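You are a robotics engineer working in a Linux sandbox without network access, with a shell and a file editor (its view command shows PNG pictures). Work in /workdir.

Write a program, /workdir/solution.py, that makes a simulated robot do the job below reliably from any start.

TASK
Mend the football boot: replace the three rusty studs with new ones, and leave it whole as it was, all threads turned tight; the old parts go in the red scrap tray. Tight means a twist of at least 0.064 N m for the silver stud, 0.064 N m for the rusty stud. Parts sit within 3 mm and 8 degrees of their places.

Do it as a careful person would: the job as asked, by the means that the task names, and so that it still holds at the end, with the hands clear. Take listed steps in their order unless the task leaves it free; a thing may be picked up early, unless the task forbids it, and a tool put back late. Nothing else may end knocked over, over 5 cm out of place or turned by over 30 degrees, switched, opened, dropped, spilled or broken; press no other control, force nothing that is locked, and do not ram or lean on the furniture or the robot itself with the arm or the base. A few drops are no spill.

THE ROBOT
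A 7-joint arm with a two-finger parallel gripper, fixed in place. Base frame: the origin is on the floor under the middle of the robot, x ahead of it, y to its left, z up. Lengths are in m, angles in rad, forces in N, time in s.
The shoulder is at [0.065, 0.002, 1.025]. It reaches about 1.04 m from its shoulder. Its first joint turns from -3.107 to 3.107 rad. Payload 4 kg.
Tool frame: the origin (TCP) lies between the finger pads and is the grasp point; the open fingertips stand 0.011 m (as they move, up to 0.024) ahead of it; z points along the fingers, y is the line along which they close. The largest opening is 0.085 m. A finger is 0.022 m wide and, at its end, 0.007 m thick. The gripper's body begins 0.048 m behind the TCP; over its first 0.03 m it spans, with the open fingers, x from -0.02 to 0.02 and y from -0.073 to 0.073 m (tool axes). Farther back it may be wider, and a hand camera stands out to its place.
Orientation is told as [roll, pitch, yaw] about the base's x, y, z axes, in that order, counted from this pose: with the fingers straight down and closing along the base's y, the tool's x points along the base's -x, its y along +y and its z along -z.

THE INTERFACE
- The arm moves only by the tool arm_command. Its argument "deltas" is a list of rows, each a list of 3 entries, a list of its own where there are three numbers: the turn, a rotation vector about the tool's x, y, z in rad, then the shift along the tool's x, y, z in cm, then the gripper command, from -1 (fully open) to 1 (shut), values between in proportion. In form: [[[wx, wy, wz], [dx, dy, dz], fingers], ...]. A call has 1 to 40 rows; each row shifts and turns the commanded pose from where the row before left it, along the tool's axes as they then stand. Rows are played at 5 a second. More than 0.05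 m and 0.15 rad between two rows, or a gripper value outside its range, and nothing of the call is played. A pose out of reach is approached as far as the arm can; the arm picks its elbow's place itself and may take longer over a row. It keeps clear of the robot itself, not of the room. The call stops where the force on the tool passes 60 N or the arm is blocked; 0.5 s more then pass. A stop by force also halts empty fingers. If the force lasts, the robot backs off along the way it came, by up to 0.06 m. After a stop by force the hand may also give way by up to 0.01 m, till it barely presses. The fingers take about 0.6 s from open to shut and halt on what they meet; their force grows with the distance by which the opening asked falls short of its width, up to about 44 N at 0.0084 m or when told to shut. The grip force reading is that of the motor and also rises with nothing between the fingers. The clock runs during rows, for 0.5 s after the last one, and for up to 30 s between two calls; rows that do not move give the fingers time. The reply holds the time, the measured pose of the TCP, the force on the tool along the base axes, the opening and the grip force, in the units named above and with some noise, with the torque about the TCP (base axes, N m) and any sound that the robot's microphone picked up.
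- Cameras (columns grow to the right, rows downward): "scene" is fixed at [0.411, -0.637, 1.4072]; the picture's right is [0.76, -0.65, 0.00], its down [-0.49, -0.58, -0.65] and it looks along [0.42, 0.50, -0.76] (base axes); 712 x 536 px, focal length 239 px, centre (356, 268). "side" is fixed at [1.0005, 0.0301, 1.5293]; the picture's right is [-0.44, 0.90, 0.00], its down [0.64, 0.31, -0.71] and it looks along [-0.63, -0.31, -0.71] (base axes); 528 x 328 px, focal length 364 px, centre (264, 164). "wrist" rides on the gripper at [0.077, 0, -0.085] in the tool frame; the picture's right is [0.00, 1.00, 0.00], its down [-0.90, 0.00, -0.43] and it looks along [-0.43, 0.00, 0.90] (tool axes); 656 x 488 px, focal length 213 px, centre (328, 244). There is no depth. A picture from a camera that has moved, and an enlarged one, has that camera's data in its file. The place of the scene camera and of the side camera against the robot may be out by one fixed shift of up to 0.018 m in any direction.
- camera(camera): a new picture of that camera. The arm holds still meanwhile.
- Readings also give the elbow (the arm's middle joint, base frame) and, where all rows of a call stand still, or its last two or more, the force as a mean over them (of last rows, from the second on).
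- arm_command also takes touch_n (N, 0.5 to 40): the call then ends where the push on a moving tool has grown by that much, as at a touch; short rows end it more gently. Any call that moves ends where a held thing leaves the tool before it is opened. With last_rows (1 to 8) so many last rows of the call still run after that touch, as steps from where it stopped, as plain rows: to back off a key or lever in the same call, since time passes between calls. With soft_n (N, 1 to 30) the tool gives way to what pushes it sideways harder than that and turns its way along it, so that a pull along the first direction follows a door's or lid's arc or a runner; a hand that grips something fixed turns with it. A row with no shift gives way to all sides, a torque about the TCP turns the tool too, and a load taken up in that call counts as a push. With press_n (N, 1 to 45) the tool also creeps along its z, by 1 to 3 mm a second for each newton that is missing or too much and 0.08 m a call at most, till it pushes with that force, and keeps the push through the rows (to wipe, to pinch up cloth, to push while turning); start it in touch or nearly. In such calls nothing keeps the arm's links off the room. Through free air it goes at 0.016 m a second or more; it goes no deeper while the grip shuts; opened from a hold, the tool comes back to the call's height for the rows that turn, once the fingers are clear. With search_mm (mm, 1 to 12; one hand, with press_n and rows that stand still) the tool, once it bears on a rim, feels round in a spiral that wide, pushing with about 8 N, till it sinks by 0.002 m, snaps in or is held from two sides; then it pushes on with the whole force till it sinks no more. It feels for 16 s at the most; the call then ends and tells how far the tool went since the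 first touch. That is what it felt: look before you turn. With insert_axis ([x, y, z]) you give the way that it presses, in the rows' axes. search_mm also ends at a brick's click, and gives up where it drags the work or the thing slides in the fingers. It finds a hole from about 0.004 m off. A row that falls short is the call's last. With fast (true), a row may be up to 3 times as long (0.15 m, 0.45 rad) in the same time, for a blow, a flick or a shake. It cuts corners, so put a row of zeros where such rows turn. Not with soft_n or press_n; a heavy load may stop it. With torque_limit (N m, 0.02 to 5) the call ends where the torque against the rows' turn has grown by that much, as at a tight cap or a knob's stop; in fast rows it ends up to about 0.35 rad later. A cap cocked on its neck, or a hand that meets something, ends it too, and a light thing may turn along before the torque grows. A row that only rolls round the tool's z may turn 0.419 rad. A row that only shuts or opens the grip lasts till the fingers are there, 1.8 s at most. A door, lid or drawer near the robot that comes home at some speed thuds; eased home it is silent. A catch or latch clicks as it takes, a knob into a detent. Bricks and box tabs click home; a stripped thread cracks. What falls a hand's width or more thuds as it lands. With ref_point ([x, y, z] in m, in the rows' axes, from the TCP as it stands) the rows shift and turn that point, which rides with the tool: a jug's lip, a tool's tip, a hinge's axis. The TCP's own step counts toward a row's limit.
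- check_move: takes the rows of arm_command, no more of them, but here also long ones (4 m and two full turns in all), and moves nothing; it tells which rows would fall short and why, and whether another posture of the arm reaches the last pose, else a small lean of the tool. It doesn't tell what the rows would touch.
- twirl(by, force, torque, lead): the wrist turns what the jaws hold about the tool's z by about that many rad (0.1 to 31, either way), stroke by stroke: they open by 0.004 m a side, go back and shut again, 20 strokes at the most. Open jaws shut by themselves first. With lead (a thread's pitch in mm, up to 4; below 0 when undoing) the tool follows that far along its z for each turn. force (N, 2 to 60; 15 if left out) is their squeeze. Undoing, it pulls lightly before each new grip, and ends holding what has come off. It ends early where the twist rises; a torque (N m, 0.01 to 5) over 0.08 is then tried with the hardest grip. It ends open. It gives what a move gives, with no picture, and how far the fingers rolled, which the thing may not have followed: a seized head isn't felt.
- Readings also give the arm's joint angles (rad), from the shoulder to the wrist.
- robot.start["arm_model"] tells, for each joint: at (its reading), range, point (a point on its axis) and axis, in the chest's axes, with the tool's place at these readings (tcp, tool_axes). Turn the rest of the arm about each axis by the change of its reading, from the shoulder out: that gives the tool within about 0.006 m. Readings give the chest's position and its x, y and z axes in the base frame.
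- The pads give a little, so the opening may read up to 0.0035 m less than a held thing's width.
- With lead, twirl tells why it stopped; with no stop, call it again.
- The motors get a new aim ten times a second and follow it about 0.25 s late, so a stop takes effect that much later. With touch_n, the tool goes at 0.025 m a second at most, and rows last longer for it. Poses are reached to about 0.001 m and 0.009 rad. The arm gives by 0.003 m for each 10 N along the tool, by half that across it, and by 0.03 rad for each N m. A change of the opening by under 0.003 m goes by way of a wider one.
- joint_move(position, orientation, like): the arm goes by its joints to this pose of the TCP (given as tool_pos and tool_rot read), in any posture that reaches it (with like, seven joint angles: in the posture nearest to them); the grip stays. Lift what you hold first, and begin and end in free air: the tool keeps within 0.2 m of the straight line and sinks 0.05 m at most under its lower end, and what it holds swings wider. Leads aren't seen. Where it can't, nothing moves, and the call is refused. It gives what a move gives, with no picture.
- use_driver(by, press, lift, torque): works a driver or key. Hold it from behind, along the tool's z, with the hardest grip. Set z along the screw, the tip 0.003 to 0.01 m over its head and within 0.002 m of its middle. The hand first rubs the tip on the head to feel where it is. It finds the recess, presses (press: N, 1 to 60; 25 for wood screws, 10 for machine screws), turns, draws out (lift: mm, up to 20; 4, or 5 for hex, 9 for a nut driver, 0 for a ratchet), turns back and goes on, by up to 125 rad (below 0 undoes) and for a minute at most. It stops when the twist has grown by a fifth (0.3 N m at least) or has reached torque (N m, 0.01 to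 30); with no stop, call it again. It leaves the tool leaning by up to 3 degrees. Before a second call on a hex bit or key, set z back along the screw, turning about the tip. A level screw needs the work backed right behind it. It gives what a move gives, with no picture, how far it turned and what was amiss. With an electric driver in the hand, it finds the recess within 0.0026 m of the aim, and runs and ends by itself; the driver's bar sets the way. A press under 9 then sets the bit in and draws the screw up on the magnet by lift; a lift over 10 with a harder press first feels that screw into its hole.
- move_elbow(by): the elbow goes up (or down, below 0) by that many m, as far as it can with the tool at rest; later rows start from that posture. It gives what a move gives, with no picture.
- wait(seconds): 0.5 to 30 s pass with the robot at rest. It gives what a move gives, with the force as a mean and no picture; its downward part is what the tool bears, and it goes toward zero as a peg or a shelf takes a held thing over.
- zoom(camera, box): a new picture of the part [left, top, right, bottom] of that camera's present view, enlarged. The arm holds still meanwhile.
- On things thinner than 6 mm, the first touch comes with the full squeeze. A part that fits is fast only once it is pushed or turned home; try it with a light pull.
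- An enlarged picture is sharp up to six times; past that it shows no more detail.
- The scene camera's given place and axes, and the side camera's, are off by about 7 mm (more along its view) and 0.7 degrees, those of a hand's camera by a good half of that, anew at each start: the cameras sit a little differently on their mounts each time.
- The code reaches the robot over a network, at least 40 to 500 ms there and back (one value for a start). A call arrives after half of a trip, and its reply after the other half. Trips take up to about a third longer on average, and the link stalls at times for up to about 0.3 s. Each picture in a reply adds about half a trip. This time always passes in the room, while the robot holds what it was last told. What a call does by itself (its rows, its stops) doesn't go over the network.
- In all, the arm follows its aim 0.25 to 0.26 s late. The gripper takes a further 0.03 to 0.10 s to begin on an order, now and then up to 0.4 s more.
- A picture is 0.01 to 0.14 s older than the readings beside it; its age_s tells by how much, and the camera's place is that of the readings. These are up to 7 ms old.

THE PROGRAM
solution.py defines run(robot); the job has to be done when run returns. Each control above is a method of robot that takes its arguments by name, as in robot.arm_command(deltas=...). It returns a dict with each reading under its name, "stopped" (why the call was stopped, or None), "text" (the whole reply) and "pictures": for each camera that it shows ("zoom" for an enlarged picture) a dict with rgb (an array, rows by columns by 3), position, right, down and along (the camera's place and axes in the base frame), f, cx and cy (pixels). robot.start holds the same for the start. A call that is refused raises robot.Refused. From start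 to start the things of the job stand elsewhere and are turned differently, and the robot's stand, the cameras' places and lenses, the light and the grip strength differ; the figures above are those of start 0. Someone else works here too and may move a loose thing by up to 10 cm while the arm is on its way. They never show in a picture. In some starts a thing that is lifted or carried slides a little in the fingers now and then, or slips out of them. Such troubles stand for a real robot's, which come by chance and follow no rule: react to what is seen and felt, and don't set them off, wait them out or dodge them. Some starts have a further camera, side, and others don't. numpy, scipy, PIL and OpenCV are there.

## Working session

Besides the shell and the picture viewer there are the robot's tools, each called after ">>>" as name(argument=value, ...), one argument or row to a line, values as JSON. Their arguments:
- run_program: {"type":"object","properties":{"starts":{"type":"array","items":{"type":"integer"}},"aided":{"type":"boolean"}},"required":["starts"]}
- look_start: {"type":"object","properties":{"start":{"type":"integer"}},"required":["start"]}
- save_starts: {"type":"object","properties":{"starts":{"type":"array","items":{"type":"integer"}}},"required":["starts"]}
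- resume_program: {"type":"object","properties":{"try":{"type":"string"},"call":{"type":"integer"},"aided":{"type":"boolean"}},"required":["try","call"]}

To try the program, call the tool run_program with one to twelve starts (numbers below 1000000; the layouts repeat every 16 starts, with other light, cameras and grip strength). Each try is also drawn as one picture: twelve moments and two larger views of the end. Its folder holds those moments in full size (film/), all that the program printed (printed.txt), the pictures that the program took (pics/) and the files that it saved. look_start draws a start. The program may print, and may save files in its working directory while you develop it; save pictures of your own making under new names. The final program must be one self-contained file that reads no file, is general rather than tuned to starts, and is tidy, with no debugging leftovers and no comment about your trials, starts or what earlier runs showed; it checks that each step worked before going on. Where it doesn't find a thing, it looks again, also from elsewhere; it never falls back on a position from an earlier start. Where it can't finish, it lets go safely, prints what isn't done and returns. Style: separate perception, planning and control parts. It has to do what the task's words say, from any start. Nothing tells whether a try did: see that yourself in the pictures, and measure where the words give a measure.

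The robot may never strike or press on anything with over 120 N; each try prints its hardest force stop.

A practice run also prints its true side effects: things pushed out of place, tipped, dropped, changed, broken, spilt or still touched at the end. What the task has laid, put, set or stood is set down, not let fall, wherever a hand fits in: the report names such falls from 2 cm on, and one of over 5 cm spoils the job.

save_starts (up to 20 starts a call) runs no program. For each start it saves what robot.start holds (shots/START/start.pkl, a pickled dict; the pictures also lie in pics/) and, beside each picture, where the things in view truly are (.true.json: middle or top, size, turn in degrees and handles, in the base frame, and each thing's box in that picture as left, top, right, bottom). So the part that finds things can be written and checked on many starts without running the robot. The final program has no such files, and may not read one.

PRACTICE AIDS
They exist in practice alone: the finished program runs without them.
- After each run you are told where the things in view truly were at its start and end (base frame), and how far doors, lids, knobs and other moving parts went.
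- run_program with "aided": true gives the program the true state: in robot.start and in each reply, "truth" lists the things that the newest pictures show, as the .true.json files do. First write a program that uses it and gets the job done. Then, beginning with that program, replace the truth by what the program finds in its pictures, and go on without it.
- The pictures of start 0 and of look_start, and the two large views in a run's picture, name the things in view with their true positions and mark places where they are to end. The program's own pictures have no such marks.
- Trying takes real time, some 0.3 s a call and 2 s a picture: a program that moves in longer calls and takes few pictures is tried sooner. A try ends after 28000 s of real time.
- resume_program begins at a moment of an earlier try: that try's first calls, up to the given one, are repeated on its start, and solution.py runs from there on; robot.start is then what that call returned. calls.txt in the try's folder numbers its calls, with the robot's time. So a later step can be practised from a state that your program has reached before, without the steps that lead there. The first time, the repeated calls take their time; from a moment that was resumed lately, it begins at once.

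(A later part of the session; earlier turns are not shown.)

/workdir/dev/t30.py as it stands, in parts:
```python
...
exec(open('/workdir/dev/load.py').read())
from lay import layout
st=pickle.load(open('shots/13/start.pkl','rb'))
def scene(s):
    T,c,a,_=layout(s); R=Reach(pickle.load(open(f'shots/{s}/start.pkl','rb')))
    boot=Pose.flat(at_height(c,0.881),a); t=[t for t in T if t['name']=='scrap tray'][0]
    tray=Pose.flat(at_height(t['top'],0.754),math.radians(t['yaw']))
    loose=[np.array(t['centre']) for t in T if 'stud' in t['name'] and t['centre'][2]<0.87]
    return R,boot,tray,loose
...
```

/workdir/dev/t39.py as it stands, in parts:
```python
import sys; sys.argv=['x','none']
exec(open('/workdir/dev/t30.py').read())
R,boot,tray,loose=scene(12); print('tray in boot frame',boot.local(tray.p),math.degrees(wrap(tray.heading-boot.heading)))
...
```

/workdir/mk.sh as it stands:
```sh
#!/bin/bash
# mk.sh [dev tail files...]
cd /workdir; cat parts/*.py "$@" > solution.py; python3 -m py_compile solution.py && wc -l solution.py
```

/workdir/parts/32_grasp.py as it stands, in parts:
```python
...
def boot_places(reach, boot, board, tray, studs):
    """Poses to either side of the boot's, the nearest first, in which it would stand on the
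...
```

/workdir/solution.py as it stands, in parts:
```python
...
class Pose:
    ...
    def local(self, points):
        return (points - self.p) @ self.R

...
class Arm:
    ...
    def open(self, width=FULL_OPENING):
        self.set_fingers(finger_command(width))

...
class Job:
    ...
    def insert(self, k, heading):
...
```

View /workdir/runs/024_start32/film.png

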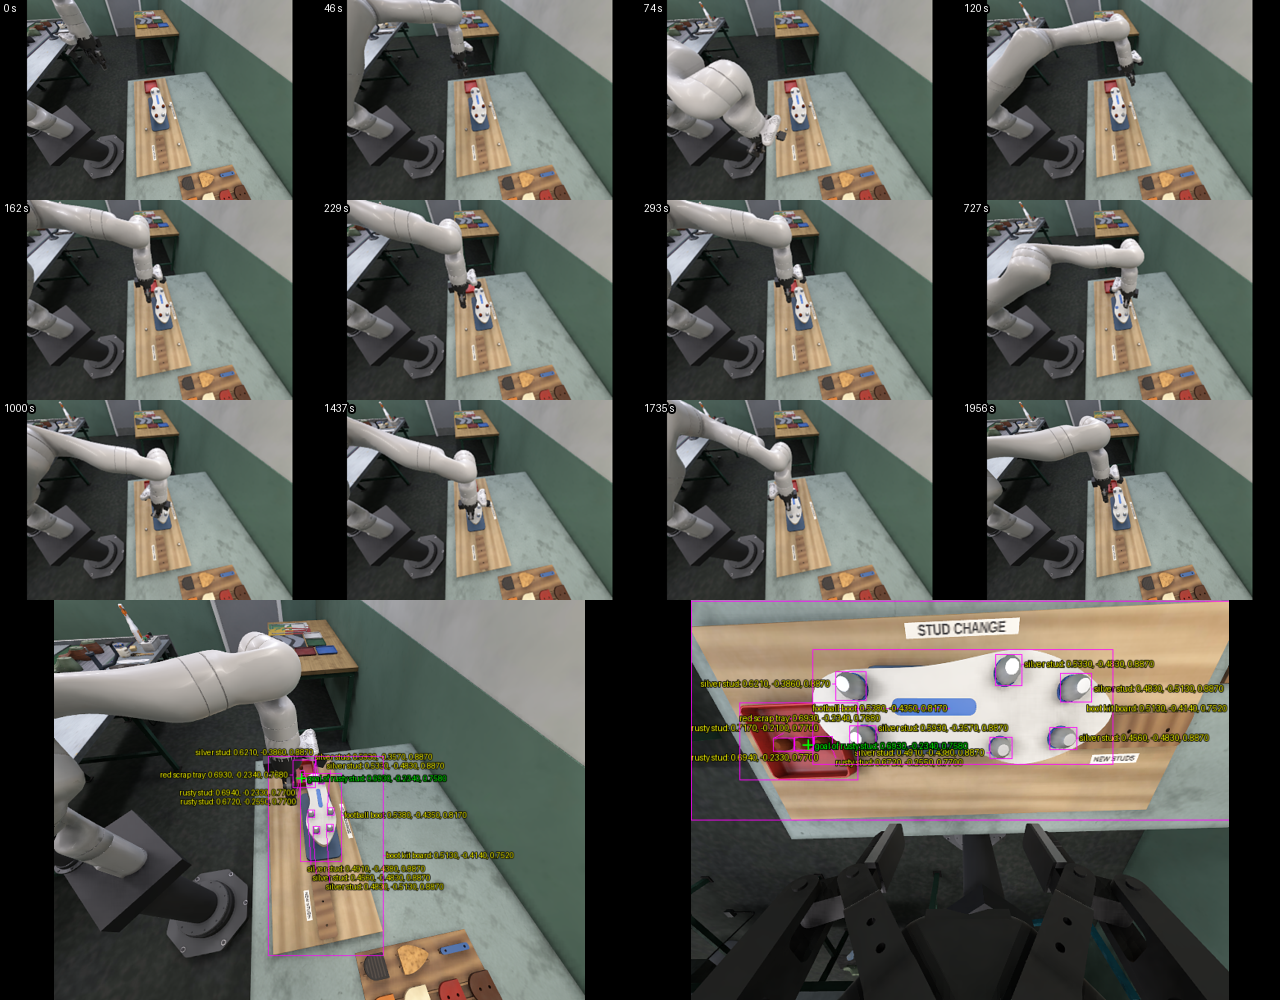

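```bash
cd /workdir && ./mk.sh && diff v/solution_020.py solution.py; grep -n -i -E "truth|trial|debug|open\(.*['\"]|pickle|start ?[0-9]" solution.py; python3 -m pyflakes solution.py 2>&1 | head
```

```text
2174 solution.py
182a183,185
> BOOT_WAIST = MM * np.array([-18, 5, -10])    # where the sole is narrow enough to be gripped
> WAIST_WIDTH = 68 * MM
> PLATE_HALF = MM * np.array([140, 60])        # the foot of the boot's stand
604c607
<     from_plate = (np.abs(around[..., :2]) - [0.14, 0.06]).max(axis=2)
---
>     from_plate = (np.abs(around[..., :2]) - PLATE_HALF).max(axis=2)
1057c1060
< def route_into_tray(reach, space, body, boot, tray, start, goal):
---
> def route_into_tray(reach, space, body, board, tray, start, goal):
1063c1066
<         return apart(pose.p, start.p) + abs(boot.local(pose.p)[1] + 0.08) + 10 * max(0.0, 0.04 - gap)
---
>         return apart(pose.p, start.p) + abs(board.local(pose.p)[1] + 0.08) + 10 * max(0.0, 0.04 - gap)
1203c1206
<     """The best grip and pose to take up a stud with; `failed` are poses tried in vain."""
---
>     """The best grip and pose to take up a stud with, or None; `failed` are poses tried in vain."""
1226,1227d1228
<     if best is None:
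<         raise Trouble("a stud lies where the hand can't get at it")
1277c1278
< def tray_places(tray, boot, taken):
---
> def tray_places(tray, board, taken):
1281c1282
<         jut = abs(boot.local(place)[1] - BOARD_MIDDLE) - (BOARD_HALF_WIDTH - 20 * MM)
---
>         jut = abs(board.local(place)[1] - BOARD_MIDDLE) - (BOARD_HALF_WIDTH - 20 * MM)
1301a1303,1331
> # Planning: sliding the boot out of the way
> # ======================================================================================
> 
> def on_plate(boot, point):
>     local = boot.local(point)
>     return (np.abs(local[:2]) < PLATE_HALF).all() and local[2] > PLATE_LEVEL
> 
> 
> def boot_grasp(reach, boot):
>     """The hand's pose that holds the boot across its waist."""
>     waist = boot.apply(BOOT_WAIST)
>     spin = (boot.heading - reach.bearing(waist) + math.pi / 2) % math.pi - math.pi / 2
>     return reach.leant_in(reach.compose(waist, spin))
> 
> 
> def boot_places(reach, boot, board, tray, studs):
>     """Poses to either side of the boot's, the nearest first, in which it would stand on the
>     board within reach, clear of the tray and of the loose studs at these points."""
>     rim = tray.apply(grid(*np.linspace(-TRAY_HALF, TRAY_HALF, 9).T, TRAY_RIM / 2)).reshape(-1, 3)
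>     others = np.vstack([rim] + [stud for stud in studs if not on_plate(boot, stud)])
>     for shift in (-45, 45, -65, 65, -85, -100):
>         place = boot.shifted(shift * MM * boot.R[:, 1])
>         if (abs(board.local(place.p)[1] - BOARD_MIDDLE) < BOARD_HALF_WIDTH - PLATE_HALF[1] - 5 * MM
>                 and angle_between(boot_grasp(reach, place).axis, -UP) < 0.03
>                 and Space(boot_blocks(place, []), 0.0).distance(others).min() > 18 * MM):
>             yield place
> 
> 
> # ======================================================================================
1481a1512
>         self.board = None          # the boot's pose as it was first found
1498,1500c1529,1532
<     def space(self, but=None):
<         """The obstacles, leaving out the stud in one socket or one loose stud."""
<         blocks = boot_blocks(self.boot, self.studded(but))
---
>     def space(self, but=None, boot=None):
>         """The obstacles, leaving out the stud in one socket or one loose stud; with the boot
>         where it stands, or at another pose."""
>         blocks = boot_blocks(boot or self.boot, self.studded(but))
1511c1543
<             path = route_into_tray(*setting, self.boot, self.tray, arm.pose, goal)
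---
>             path = route_into_tray(*setting, self.board, self.tray, arm.pose, goal)
1589a1622
>         self.board = self.boot
1627c1660
<         stations = [self.boot.apply(np.array([x, y, BOARD_LEVEL]))
---
>         stations = [self.board.apply(np.array([x, y, BOARD_LEVEL]))
1687,1688c1720,1721
<         """A zigzag over a lattice in the boot's frame, as far as the arm can get at it."""
<         rows = [self.boot.apply(row)[::(-1) ** k] for k, row in enumerate(grid(xs, ys))]
---
>         """A zigzag over a lattice along the board, as far as the arm can get at it."""
>         rows = [self.board.apply(row)[::(-1) ** k] for k, row in enumerate(grid(xs, ys))]
1729a1763,1764
>     MOST_PUSH = 35.0           # with which the boot is slid over the board
>     NEAR_ENOUGH = 12 * MM      # to where it is to stand
1741a1777
>         self.boot_slid_from = None
1793d1828
<         space = bench.space(but=stud)
1796,1797c1831,1836
<             grip, grasp = plan_grasp(self.reach, space, stud.pose, stud.steps,
<                                      stud.kind == "silver", failed)
---
>             plan = plan_grasp(self.reach, bench.space(but=stud), stud.pose, stud.steps,
>                               stud.kind == "silver", failed)
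>             if plan is None:
>                 self.make_room(stud)
>                 raise Trouble("a stud lay where the hand could not get at it")
>             grip, grasp = plan
1859a1899,1938
>     # ---- making room
> 
>     def slide_boot(self, place):
>         """Takes the boot by its waist and slides it over the board to a place."""
>         arm, bench = self.arm, self.bench
>         grasp = boot_grasp(self.reach, bench.boot)
>         arm.open()
>         bench.travel(hovering(self.reach, grasp, UP))
>         arm.settle(hovering(self.reach, grasp, UP))
>         if self.approach(grasp):
>             raise Trouble("the hand touched something on its way to the boot")
>         try:
>             arm.shut()
>             if abs(arm.opening - WAIST_WIDTH) > 10 * MM:
>                 raise Trouble("the fingers missed the boot")
>             arm.follow([place @ bench.boot.inverse() @ grasp], 4 * MM, touch_n=self.MOST_PUSH)
>             bench.boot = bench.boot.shifted(at_height(arm.pose.p - grasp.p, 0.0))
>         finally:
>             arm.open()
>         self.back_off(UP)
>         bench.look_at_boot()
>         if apart(bench.boot.p, place.p) > self.NEAR_ENOUGH:
>             raise Trouble("the boot did not slide to its place")
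> 
>     def make_room(self, stud):
>         """Slides the boot aside, if that lets the hand get at a stud."""
>         bench = self.bench
>         for place in boot_places(self.reach, bench.boot, bench.board, bench.tray,
>                                  [other.middle for other in bench.loose]):
>             pose = stud.pose.shifted((place.p - bench.boot.p) * on_plate(bench.boot, stud.middle))
>             if plan_grasp(self.reach, bench.space(stud, place), pose, stud.steps, stud.kind == "silver"):
>                 self.boot_slid_from = self.boot_slid_from or bench.boot
>                 return self.slide_boot(place)
> 
>     def put_boot_back(self):
>         self.bench.look_at_boot()
>         if apart(self.bench.boot.p, self.boot_slid_from.p) > self.NEAR_ENOUGH:
>             self.slide_boot(self.boot_slid_from)
>         self.boot_slid_from = None
> 
1935c2014
<         places = tray_places(bench.tray, bench.boot, bench.scrap + self.blocked_places)
---
>         places = tray_places(bench.tray, bench.board, bench.scrap + self.blocked_places)
2030c2109,2110
<         return ([(("retrieve", astray, len(bench.at_large("rusty"))), self.retrieve)] * (astray > 0)
---
>         lying_about = tuple(len(bench.at_large(kind)) for kind in ("rusty", "silver"))
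>         return ([(("retrieve", astray, *lying_about), self.retrieve)] * (astray > 0)
2035a2116
>                 + [(("put the boot back",), self.put_boot_back)] * (self.boot_slid_from is not None)
2073c2154,2155
<                   "old studs not seen in the tray": self.removed - len(self.bench.scrap)}
---
>                   "old studs not seen in the tray": self.removed - len(self.bench.scrap),
>                   "things not put back": int(self.boot_slid_from is not None)}
python3.13: No module named pyflakes
```

```bash
cd /workdir && sed -i 's/^    rim = tray.apply(grid(\*np.linspace/    taken = tray.apply(grid(*np.linspace/; s/others = np.vstack(\[rim\] + \[stud/others = np.vstack([taken] + [stud/' parts/32_grasp.py && ./mk.sh && grep -n -A10 "^def boot_places" solution.py && awk 'length>105{print FILENAME": "FNR}' solution.py; cp solution.py v/solution_025.py; rm -rf v/parts_025; cp -r parts v/parts_025; python3 - <<'EOF'
import sys; sys.argv=['x','none']
exec(open('/workdir/dev/t30.py').read().replace("from lay import","sys.path.insert(0,'/workdir/dev')\nfrom lay import"))
R,boot,tray,loose=scene(10); print([round(boot.local(p.p)[1],3) for p in boot_places(R,boot,boot,tray,loose)], len(list(boot_places(R,boot,boot,tray,[]))))
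EOF
```

```text
2174 solution.py
1318:def boot_places(reach, boot, board, tray, studs):
1319-    """Poses to either side of the boot's, the nearest first, in which it would stand on the
1320-    board within reach, clear of the tray and of the loose studs at these points."""
1321-    taken = tray.apply(grid(*np.linspace(-TRAY_HALF, TRAY_HALF, 9).T, TRAY_RIM / 2)).reshape(-1, 3)
1322-    others = np.vstack([taken] + [stud for stud in studs if not on_plate(boot, stud)])
1323-    for shift in (-45, 45, -65, 65, -85, -100):
1324-        place = boot.shifted(shift * MM * boot.R[:, 1])
1325-        if (abs(board.local(place.p)[1] - BOARD_MIDDLE) < BOARD_HALF_WIDTH - PLATE_HALF[1] - 5 * MM
1326-                and angle_between(boot_grasp(reach, place).axis, -UP) < 0.03
1327-                and Space(boot_blocks(place, []), 0.0).distance(others).min() > 18 * MM):
1328-            yield place
[np.float64(-0.045), np.float64(-0.065), np.float64(-0.085), np.float64(-0.1)] 6
```

>>> run_program(
  starts=[112,113,114,115,117,118,121,122,124,125,126,127],
)

```text
start 112: the program ran to its end; ended at 1694 s after 370 calls; force stops 0; side effects: none; picture: runs/025_start112/film.png
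truly, at the start (base frame, m): silver stud middle [0.374, -0.445, 0.766], turned 108.0 degrees; silver stud middle [0.619, -0.475, 0.766], turned -112.0 degrees; silver stud middle [0.416, -0.664, 0.766], turned 81.0 degrees; silver stud middle [0.474, -0.507, 0.887], turned -135.0 degrees; silver stud middle [0.579, -0.347, 0.887], turned -135.0 degrees; silver stud middle [0.607, -0.375, 0.887], turned -135.0 degrees; rusty stud middle [0.48, -0.432, 0.887], turned -135.0 degrees; rusty stud middle [0.523, -0.475, 0.887], turned -135.0 degrees; rusty stud middle [0.446, -0.479, 0.887], turned -135.0 degrees; scrap tray top [0.693, -0.233, 0.758], turned -135.0 degrees
truly, at the end (base frame, m): silver stud middle [0.513, -0.462, 0.887], turned -119.0 degrees; silver stud middle [0.473, -0.416, 0.887], turned -114.0 degrees; silver stud middle [0.436, -0.46, 0.887], turned 95.0 degrees; silver stud middle [0.462, -0.49, 0.887], turned -138.0 degrees; silver stud middle [0.578, -0.338, 0.887], turned -137.0 degrees; silver stud middle [0.604, -0.368, 0.887], turned -139.0 degrees; rusty stud middle [0.694, -0.233, 0.77], turned -118.0 degrees; rusty stud middle [0.671, -0.256, 0.77], turned -119.0 degrees; rusty stud middle [0.716, -0.21, 0.77], turned -62.0 degrees; scrap tray top [0.693, -0.233, 0.758], turned -135.0 degrees; football boot middle [0.52, -0.415, 0.817], turned -139.0 degrees; boot kit board middle [0.513, -0.414, 0.752], turned -135.0 degrees; red scrap tray middle [0.693, -0.233, 0.768], turned -135.0 degrees
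The boot is mended.

start 113: the program ran to its end; ended at 1625 s after 361 calls; force stops 0; side effects: none; picture: runs/025_start113/film.png
truly, at the start (base frame, m): silver stud middle [0.141, -0.636, 0.752], turned -165.0 degrees; silver stud middle [0.196, -0.647, 0.766], turned 128.0 degrees; silver stud middle [0.317, -0.563, 0.766], turned 121.0 degrees; silver stud middle [0.368, -0.472, 0.887], turned -135.0 degrees; silver stud middle [0.473, -0.312, 0.887], turned -135.0 degrees; silver stud middle [0.501, -0.34, 0.887], turned -135.0 degrees; rusty stud middle [0.374, -0.397, 0.887], turned -135.0 degrees; rusty stud middle [0.417, -0.44, 0.887], turned -135.0 degrees; rusty stud middle [0.34, -0.443, 0.887], turned -135.0 degrees; scrap tray top [0.587, -0.198, 0.758], turned -135.0 degrees; football boot middle [0.421, -0.392, 0.817], turned -135.0 degrees; boot kit board middle [0.407, -0.378, 0.752], turned -135.0 degrees
truly, at the end (base frame, m): silver stud middle [0.368, -0.384, 0.887], turned -85.0 degrees; silver stud middle [0.331, -0.428, 0.887], turned 71.0 degrees; silver stud middle [0.408, -0.429, 0.887], turned 135.0 degrees; silver stud middle [0.358, -0.458, 0.887], turned -136.0 degrees; silver stud middle [0.471, -0.304, 0.887], turned -138.0 degrees; silver stud middle [0.498, -0.334, 0.887], turned -138.0 degrees; rusty stud middle [0.588, -0.199, 0.77], turned 122.0 degrees; rusty stud middle [0.611, -0.176, 0.77], turned 150.0 degrees; rusty stud middle [0.565, -0.221, 0.77], turned -173.0 degrees; scrap tray top [0.587, -0.198, 0.758], turned -135.0 degrees; football boot middle [0.415, -0.382, 0.817], turned -138.0 degrees; boot kit board middle [0.407, -0.378, 0.752], turned -135.0 degrees;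 red scrap tray middle [0.587, -0.198, 0.768], turned -135.0 degrees
The boot is mended.

start 114: the program ran to its end; ended at 1643 s after 376 calls; force stops 0; side effects: none; picture: runs/025_start114/film.png
truly, at the start (base frame, m): silver stud middle [0.744, 0.089, 0.766], turned -10.0 degrees; silver stud middle [0.64, -0.389, 0.752], turned -88.0 degrees; silver stud middle [0.498, -0.049, 0.766], turned 60.0 degrees; silver stud middle [0.644, -0.073, 0.887], turned -90.0 degrees; silver stud middle [0.605, 0.114, 0.887], turned -90.0 degrees; silver stud middle [0.645, 0.114, 0.887], turned -90.0 degrees; rusty stud middle [0.595, -0.016, 0.887], turned -90.0 degrees; rusty stud middle [0.656, -0.016, 0.887], turned -90.0 degrees; rusty stud middle [0.604, -0.073, 0.887], turned -90.0 degrees; scrap tray top [0.605, 0.275, 0.758], turned -90.0 degrees; red scrap tray middle [0.605, 0.275, 0.768], turned -90.0 degrees
truly, at the end (base frame, m): silver stud middle [0.644, -0.015, 0.887], turned -54.0 degrees; silver stud middle [0.583, -0.012, 0.887], turned -74.0 degrees; silver stud middle [0.59, -0.069, 0.887], turned 179.0 degrees; silver stud middle [0.63, -0.071, 0.887], turned -90.0 degrees; silver stud middle [0.599, 0.118, 0.887], turned -91.0 degrees; silver stud middle [0.639, 0.116, 0.887], turned -92.0 degrees; rusty stud middle [0.606, 0.275, 0.77], turned 164.0 degrees; rusty stud middle [0.604, 0.307, 0.77], turned -179.0 degrees; rusty stud middle [0.604, 0.243, 0.77], turned -168.0 degrees; scrap tray top [0.605, 0.275, 0.758], turned -90.0 degrees; football boot middle [0.615, 0.023, 0.817], turned -93.0 degrees; boot kit board middle [0.605, 0.02, 0.752], turned -90.0 degrees; red scrap tray middle [0.605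, 0.275, 0.768], turned -90.0 degrees
The boot is mended.

start 115: the program ran to its end; ended at 1557 s after 362 calls; force stops 0; side effects: none; picture: runs/025_start115/film.png
truly, at the start (base frame, m): silver stud middle [0.16, -0.534, 0.752], turned 11.0 degrees; silver stud middle [0.351, -0.543, 0.766], turned 47.0 degrees; silver stud middle [0.442, -0.507, 0.766], turned -22.0 degrees; silver stud middle [0.439, -0.401, 0.887], turned -135.0 degrees; silver stud middle [0.544, -0.241, 0.887], turned -135.0 degrees; silver stud middle [0.572, -0.269, 0.887], turned -135.0 degrees; rusty stud middle [0.445, -0.326, 0.887], turned -135.0 degrees; rusty stud middle [0.488, -0.369, 0.887], turned -135.0 degrees; rusty stud middle [0.411, -0.373, 0.887], turned -135.0 degrees; scrap tray top [0.658, -0.127, 0.758], turned -135.0 degrees; football boot middle [0.491, -0.322, 0.817], turned -135.0 degrees; boot kit board middle [0.477, -0.308, 0.752], turned -135.0 degrees
truly, at the end (base frame, m): silver stud middle [0.402, -0.358, 0.887], turned 97.0 degrees; silver stud middle [0.438, -0.313, 0.887], turned 60.0 degrees; silver stud middle [0.479, -0.359, 0.887], turned -7.0 degrees; silver stud middle [0.428, -0.388, 0.887], turned -135.0 degrees; silver stud middle [0.542, -0.234, 0.887], turned -136.0 degrees; silver stud middle [0.568, -0.264, 0.887], turned -137.0 degrees; rusty stud middle [0.659, -0.128, 0.77], turned 110.0 degrees; rusty stud middle [0.681, -0.106, 0.77], turned 150.0 degrees; rusty stud middle [0.636, -0.151, 0.77], turned 174.0 degrees; scrap tray top [0.658, -0.127, 0.758], turned -135.0 degrees; football boot middle [0.485, -0.311, 0.817], turned -138.0 degrees; boot kit board middle [0.477, -0.308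, 0.752], turned -135.0 degrees; red scrap tray middle [0.658, -0.127, 0.768], turned -135.0 degrees
The boot is mended.

start 117: the program ran to its end; ended at 1620 s after 397 calls; force stops 0; side effects: none; picture: runs/025_start117/film.png
truly, at the start (base frame, m): silver stud middle [0.409, -0.474, 0.766], turned 8.0 degrees; silver stud middle [0.132, -0.704, 0.749], turned 136.0 degrees; silver stud middle [0.178, -0.395, 0.766], turned -79.0 degrees; silver stud middle [0.298, -0.472, 0.887], turned -135.0 degrees; silver stud middle [0.402, -0.312, 0.887], turned -135.0 degrees; silver stud middle [0.431, -0.34, 0.887], turned -135.0 degrees; rusty stud middle [0.303, -0.397, 0.887], turned -135.0 degrees; rusty stud middle [0.346, -0.44, 0.887], turned -135.0 degrees; rusty stud middle [0.269, -0.443, 0.887], turned -135.0 degrees; scrap tray top [0.516, -0.198, 0.758], turned -135.0 degrees; football boot middle [0.35, -0.392, 0.817], turned -135.0 degrees
truly, at the end (base frame, m): silver stud middle [0.335, -0.424, 0.887], turned -12.0 degrees; silver stud middle [0.295, -0.378, 0.887], turned -179.0 degrees; silver stud middle [0.258, -0.422, 0.887], turned 21.0 degrees; silver stud middle [0.284, -0.452, 0.887], turned -139.0 degrees; silver stud middle [0.401, -0.301, 0.887], turned -138.0 degrees; silver stud middle [0.427, -0.332, 0.887], turned -136.0 degrees; rusty stud middle [0.517, -0.198, 0.77], turned 150.0 degrees; rusty stud middle [0.54, -0.174, 0.77], turned -178.0 degrees; rusty stud middle [0.494, -0.22, 0.77], turned -150.0 degrees; scrap tray top [0.516, -0.198, 0.758], turned -135.0 degrees; football boot middle [0.342, -0.377, 0.817], turned -140.0 degrees; boot kit board middle [0.336, -0.378, 0.752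], turned -135.0 degrees; red scrap tray middle [0.516, -0.198, 0.768], turned -135.0 degrees
The boot is mended.

start 118: the program ran to its end; ended at 1715 s after 392 calls; force stops 0; side effects: none; picture: runs/025_start118/film.png
truly, at the start (base frame, m): silver stud middle [0.697, 0.167, 0.752], turned -86.0 degrees; silver stud middle [0.689, 0.112, 0.749], turned 21.0 degrees; silver stud middle [0.496, 0.439, 0.766], turned 63.0 degrees; silver stud middle [0.472, 0.368, 0.887], turned -45.0 degrees; silver stud middle [0.312, 0.473, 0.887], turned -45.0 degrees; silver stud middle [0.34, 0.501, 0.887], turned -45.0 degrees; rusty stud middle [0.397, 0.374, 0.887], turned -45.0 degrees; rusty stud middle [0.44, 0.417, 0.887], turned -45.0 degrees; rusty stud middle [0.443, 0.34, 0.887], turned -45.0 degrees; scrap tray top [0.198, 0.587, 0.758], turned -45.0 degrees; football boot middle [0.392, 0.421, 0.817], turned -45.0 degrees
truly, at the end (base frame, m): silver stud middle [0.429, 0.332, 0.887], turned -57.0 degrees; silver stud middle [0.384, 0.368, 0.887], turned 46.0 degrees; silver stud middle [0.429, 0.409, 0.887], turned 61.0 degrees; silver stud middle [0.458, 0.358, 0.887], turned -47.0 degrees; silver stud middle [0.305, 0.472, 0.887], turned -47.0 degrees; silver stud middle [0.334, 0.498, 0.887], turned -47.0 degrees; rusty stud middle [0.199, 0.588, 0.77], turned -157.0 degrees; rusty stud middle [0.175, 0.611, 0.77], turned -117.0 degrees; rusty stud middle [0.22, 0.566, 0.77], turned -92.0 degrees; scrap tray top [0.198, 0.587, 0.758], turned -45.0 degrees; football boot middle [0.382, 0.415, 0.817], turned -48.0 degrees; boot kit board middle [0.378, 0.407, 0.752], turned -45.0 degrees; red scrap tray middle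 [0.198, 0.587, 0.768], turned -45.0 degrees
The boot is mended.

start 121: the program ran to its end; ended at 1611 s after 375 calls; force stops 0; side effects: none; picture: runs/025_start121/film.png
truly, at the start (base frame, m): silver stud middle [0.409, -0.663, 0.766], turned -37.0 degrees; silver stud middle [0.25, -0.707, 0.752], turned -66.0 degrees; silver stud middle [0.196, -0.624, 0.752], turned 150.0 degrees; silver stud middle [0.474, -0.507, 0.887], turned -135.0 degrees; silver stud middle [0.579, -0.347, 0.887], turned -135.0 degrees; silver stud middle [0.607, -0.375, 0.887], turned -135.0 degrees; rusty stud middle [0.48, -0.432, 0.887], turned -135.0 degrees; rusty stud middle [0.523, -0.475, 0.887], turned -135.0 degrees; rusty stud middle [0.446, -0.479, 0.887], turned -135.0 degrees; scrap tray top [0.693, -0.233, 0.758], turned -135.0 degrees; football boot middle [0.527, -0.428, 0.817], turned -135.0 degrees; red scrap tray middle [0.693, -0.233, 0.768], turned -135.0 degrees; boot kit board middle [0.513, -0.414, 0.752], turned -135.0 degrees
truly, at the end (base frame, m): silver stud middle [0.437, -0.464, 0.887], turned -29.0 degrees; silver stud middle [0.474, -0.419, 0.887], turned -4.0 degrees; silver stud middle [0.514, -0.465, 0.887], turned -118.0 degrees; silver stud middle [0.464, -0.494, 0.887], turned -136.0 degrees; silver stud middle [0.577, -0.34, 0.887], turned -138.0 degrees; silver stud middle [0.604, -0.37, 0.887], turned -138.0 degrees; rusty stud middle [0.694, -0.234, 0.77], turned -119.0 degrees; rusty stud middle [0.717, -0.211, 0.77], turned -92.0 degrees; rusty stud middle [0.671, -0.255, 0.77], turned -60.0 degrees; scrap tray top [0.693, -0.233, 0.758], turned -135.0 degrees; football boot middle [0.52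, -0.418, 0.817], turned -138.0 degrees; boot kit board middle [0.513, -0.414, 0.752], turned -135.0 degrees; red scrap tray middle [0.693, -0.233, 0.768], turned -135.0 degrees
The boot is mended.

start 122: the program ran to its end; ended at 1872 s after 453 calls; force stops 0; side effects: none; picture: runs/025_start122/film.png
truly, at the start (base frame, m): silver stud middle [0.291, -0.562, 0.766], turned -62.0 degrees; silver stud middle [0.588, -0.496, 0.766], turned -77.0 degrees; silver stud middle [0.278, -0.498, 0.766], turned -163.0 degrees; silver stud middle [0.439, -0.542, 0.887], turned -135.0 degrees; silver stud middle [0.544, -0.383, 0.887], turned -135.0 degrees; silver stud middle [0.572, -0.411, 0.887], turned -135.0 degrees; rusty stud middle [0.445, -0.467, 0.887], turned -135.0 degrees; rusty stud middle [0.488, -0.511, 0.887], turned -135.0 degrees; rusty stud middle [0.411, -0.514, 0.887], turned -135.0 degrees; scrap tray top [0.658, -0.269, 0.758], turned -135.0 degrees; football boot middle [0.491, -0.463, 0.817], turned -135.0 degrees
truly, at the end (base frame, m): silver stud middle [0.402, -0.497, 0.887], turned -32.0 degrees; silver stud middle [0.479, -0.499, 0.887], turned -75.0 degrees; silver stud middle [0.438, -0.453, 0.887], turned -132.0 degrees; silver stud middle [0.428, -0.527, 0.887], turned -136.0 degrees; silver stud middle [0.542, -0.374, 0.887], turned -136.0 degrees; silver stud middle [0.569, -0.404, 0.887], turned -137.0 degrees; rusty stud middle [0.659, -0.27, 0.77], turned -122.0 degrees; rusty stud middle [0.682, -0.246, 0.77], turned -96.0 degrees; rusty stud middle [0.636, -0.291, 0.77], turned -57.0 degrees; scrap tray top [0.658, -0.269, 0.758], turned -135.0 degrees; football boot middle [0.485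, -0.451, 0.817], turned -139.0 degrees; boot kit board middle [0.477, -0.449, 0.752], turned -135.0 degrees; red scrap tray middle [0.658, -0.269, 0.768], turned -135.0 degrees
set in: a move was stopped: stopped in row 17: the held thing left the tool; the commanded pose is now the measured one
The boot is mended.

start 124: the program ran to its end; ended at 1757 s after 465 calls; force stops 0; side effects: none; picture: runs/025_start124/film.png
truly, at the start (base frame, m): silver stud middle [0.342, -0.225, 0.766], turned -154.0 degrees; silver stud middle [0.146, -0.438, 0.766], turned 56.0 degrees; silver stud middle [0.208, -0.624, 0.766], turned -7.0 degrees; silver stud middle [0.333, -0.436, 0.887], turned -135.0 degrees; silver stud middle [0.438, -0.276, 0.887], turned -135.0 degrees; silver stud middle [0.466, -0.305, 0.887], turned -135.0 degrees; rusty stud middle [0.339, -0.361, 0.887], turned -135.0 degrees; rusty stud middle [0.382, -0.404, 0.887], turned -135.0 degrees; rusty stud middle [0.305, -0.408, 0.887], turned -135.0 degrees; scrap tray top [0.45, -0.475, 0.758], turned -136.0 degrees; football boot middle [0.385, -0.357, 0.817], turned -135.0 degrees; boot kit board middle [0.371, -0.343, 0.752], turned -135.0 degrees
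truly, at the end (base frame, m): silver stud middle [0.33, -0.344, 0.887], turned -104.0 degrees; silver stud middle [0.293, -0.388, 0.887], turned 71.0 degrees; silver stud middle [0.37, -0.39, 0.887], turned 26.0 degrees; silver stud middle [0.319, -0.418, 0.887], turned -138.0 degrees; silver stud middle [0.436, -0.267, 0.887], turned -139.0 degrees; silver stud middle [0.462, -0.297, 0.887], turned -139.0 degrees; rusty stud middle [0.437, -0.464, 0.77], turned 120.0 degrees; rusty stud middle [0.426, -0.498, 0.77], turned 0.0 degrees; rusty stud middle [0.474, -0.453, 0.77], turned -150.0 degrees; scrap tray top [0.45, -0.475, 0.758], turned -136.0 degrees; football boot middle [0.377, -0.343, 0.817], turned -139.0 degrees; boot kit board middle [0.371, -0.343, 0.752], turned -135.0 degrees; red scrap tray middle [0.45, -0.475, 0.768], turned -136.0 degrees
set in: a move was stopped: stopped in row 10: the held thing left the tool; the commanded pose is now the measured one
fetch: a stud is no longer where it was seen
fetch: the stud has slipped out of the fingers
set in: a move was stopped: stopped in row 23: the held thing left the tool; the commanded pose is now the measured one
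The boot is mended.

start 125: the program ran to its end; ended at 1635 s after 351 calls; force stops 0; side effects: none; picture: runs/025_start125/film.png
truly, at the start (base frame, m): silver stud middle [0.382, -0.473, 0.766], turned -83.0 degrees; silver stud middle [0.276, -0.568, 0.766], turned 17.0 degrees; silver stud middle [0.263, -0.67, 0.766], turned -154.0 degrees; silver stud middle [0.474, -0.578, 0.887], turned -135.0 degrees; silver stud middle [0.579, -0.418, 0.887], turned -135.0 degrees; silver stud middle [0.607, -0.446, 0.887], turned -135.0 degrees; rusty stud middle [0.48, -0.503, 0.887], turned -135.0 degrees; rusty stud middle [0.523, -0.546, 0.887], turned -135.0 degrees; rusty stud middle [0.446, -0.549, 0.887], turned -135.0 degrees; scrap tray top [0.693, -0.304, 0.758], turned -135.0 degrees; football boot middle [0.527, -0.499, 0.817], turned -135.0 degrees
truly, at the end (base frame, m): silver stud middle [0.513, -0.534, 0.887], turned -59.0 degrees; silver stud middle [0.436, -0.532, 0.887], turned 34.0 degrees; silver stud middle [0.473, -0.488, 0.887], turned 161.0 degrees; silver stud middle [0.462, -0.562, 0.887], turned -136.0 degrees; silver stud middle [0.577, -0.41, 0.887], turned -139.0 degrees; silver stud middle [0.603, -0.44, 0.887], turned -136.0 degrees; rusty stud middle [0.697, -0.312, 0.768], turned -172.0 degrees; rusty stud middle [0.716, -0.281, 0.77], turned -90.0 degrees; rusty stud middle [0.67, -0.327, 0.77], turned -104.0 degrees; scrap tray top [0.693, -0.304, 0.758], turned -135.0 degrees; football boot middle [0.52, -0.487, 0.817], turned -139.0 degrees; boot kit board middle [0.513, -0.485, 0.752], turned -135.0 degrees; red scrap tray middle [0.693, -0.304, 0.768], turned -135.0 degrees
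The boot is mended.

start 126: the program ran to its end; ended at 7388 s after 2873 calls; force stops 0; side effects: none; picture: runs/025_start126/film.png
truly, at the start (base frame, m): silver stud middle [0.3, -0.564, 0.766], turned -162.0 degrees; silver stud middle [0.425, -0.649, 0.766], turned 90.0 degrees; silver stud middle [0.344, -0.67, 0.766], turned -65.0 degrees; silver stud middle [0.51, -0.472, 0.887], turned -135.0 degrees; silver stud middle [0.614, -0.312, 0.887], turned -135.0 degrees; silver stud middle [0.643, -0.34, 0.887], turned -135.0 degrees; rusty stud middle [0.515, -0.397, 0.887], turned -135.0 degrees; rusty stud middle [0.558, -0.44, 0.887], turned -135.0 degrees; rusty stud middle [0.481, -0.443, 0.887], turned -135.0 degrees; scrap tray top [0.728, -0.198, 0.758], turned -135.0 degrees
truly, at the end (base frame, m): silver stud middle [0.479, -0.441, 0.887], turned -159.0 degrees; silver stud middle [0.556, -0.439, 0.887], turned 111.0 degrees; silver stud middle [0.514, -0.395, 0.887], turned 110.0 degrees; silver stud middle [0.507, -0.469, 0.887], turned -135.0 degrees; silver stud middle [0.615, -0.312, 0.887], turned -134.0 degrees; silver stud middle [0.643, -0.341, 0.887], turned -135.0 degrees; rusty stud middle [0.562, -0.344, 0.775], turned -122.0 degrees; rusty stud middle [0.729, -0.198, 0.77], turned 180.0 degrees; rusty stud middle [0.753, -0.174, 0.77], turned -89.0 degrees; scrap tray top [0.728, -0.198, 0.758], turned -135.0 degrees; football boot middle [0.561, -0.391, 0.817], turned -136.0 degrees; boot kit board middle [0.548, -0.378, 0.752], turned -135.0 degrees; red scrap tray middle [0.728, -0.198, 0.768], turned -135.0 degrees
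scrap: a move was stopped: stopped in row 13: the held thing left the tool; the commanded pose is now the measured one
retrieve: a stud lay where the hand could not get at it
retrieve: a rusty stud is not to be found
retrieve: a rusty stud is not to be found
retrieve: a rusty stud is not to be found
scrap: a move was stopped: stopped in row 33: the held thing left the tool; the commanded pose is now the measured one
retrieve: a rusty stud is not to be found
retrieve: a rusty stud is not to be found
retrieve: a rusty stud is not to be found
retrieve: a rusty stud is not to be found
retrieve: a rusty stud is not to be found
retrieve: a rusty stud is not to be found
set in: a move was stopped: stopped in row 26: the held thing left the tool; the commanded pose is now the measured one
retrieve: a rusty stud is not to be found
retrieve: a rusty stud is not to be found
retrieve: a rusty stud is not to be found
Not done - old studs not seen in the tray: 1

start 127: the program ran to its end; ended at 1648 s after 343 calls; force stops 0; side effects: none; picture: runs/025_start127/film.png
truly, at the start (base frame, m): silver stud middle [0.35, -0.306, 0.766], turned 178.0 degrees; silver stud middle [0.419, -0.513, 0.766], turned -56.0 degrees; silver stud middle [0.225, -0.455, 0.766], turned -161.0 degrees; silver stud middle [0.474, -0.366, 0.887], turned -135.0 degrees; silver stud middle [0.579, -0.206, 0.887], turned -135.0 degrees; silver stud middle [0.607, -0.234, 0.887], turned -135.0 degrees; rusty stud middle [0.48, -0.291, 0.887], turned -135.0 degrees; rusty stud middle [0.523, -0.334, 0.887], turned -135.0 degrees; rusty stud middle [0.446, -0.337, 0.887], turned -135.0 degrees; scrap tray top [0.693, -0.092, 0.758], turned -135.0 degrees; football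 boot middle [0.527, -0.286, 0.817], turned -135.0 degrees; boot kit board middle [0.513, -0.272, 0.752], turned -135.0 degrees
truly, at the end (base frame, m): silver stud middle [0.512, -0.319, 0.887], turned -62.0 degrees; silver stud middle [0.435, -0.317, 0.887], turned -41.0 degrees; silver stud middle [0.472, -0.273, 0.887], turned -73.0 degrees; silver stud middle [0.461, -0.347, 0.887], turned -137.0 degrees; silver stud middle [0.577, -0.196, 0.887], turned -136.0 degrees; silver stud middle [0.603, -0.226, 0.887], turned -137.0 degrees; rusty stud middle [0.694, -0.092, 0.77], turned 121.0 degrees; rusty stud middle [0.716, -0.069, 0.77], turned 145.0 degrees; rusty stud middle [0.671, -0.113, 0.77], turned 168.0 degrees; scrap tray top [0.693, -0.092, 0.758], turned -135.0 degrees; football boot middle [0.519, -0.272, 0.817], turned -139.0 degrees; boot kit board middle [0.513, -0.272, 0.752], turned -135.0 degrees; red scrap tray middle [0.693, -0.092, 0.768], turned -135.0 degrees
The boot is mended.
```

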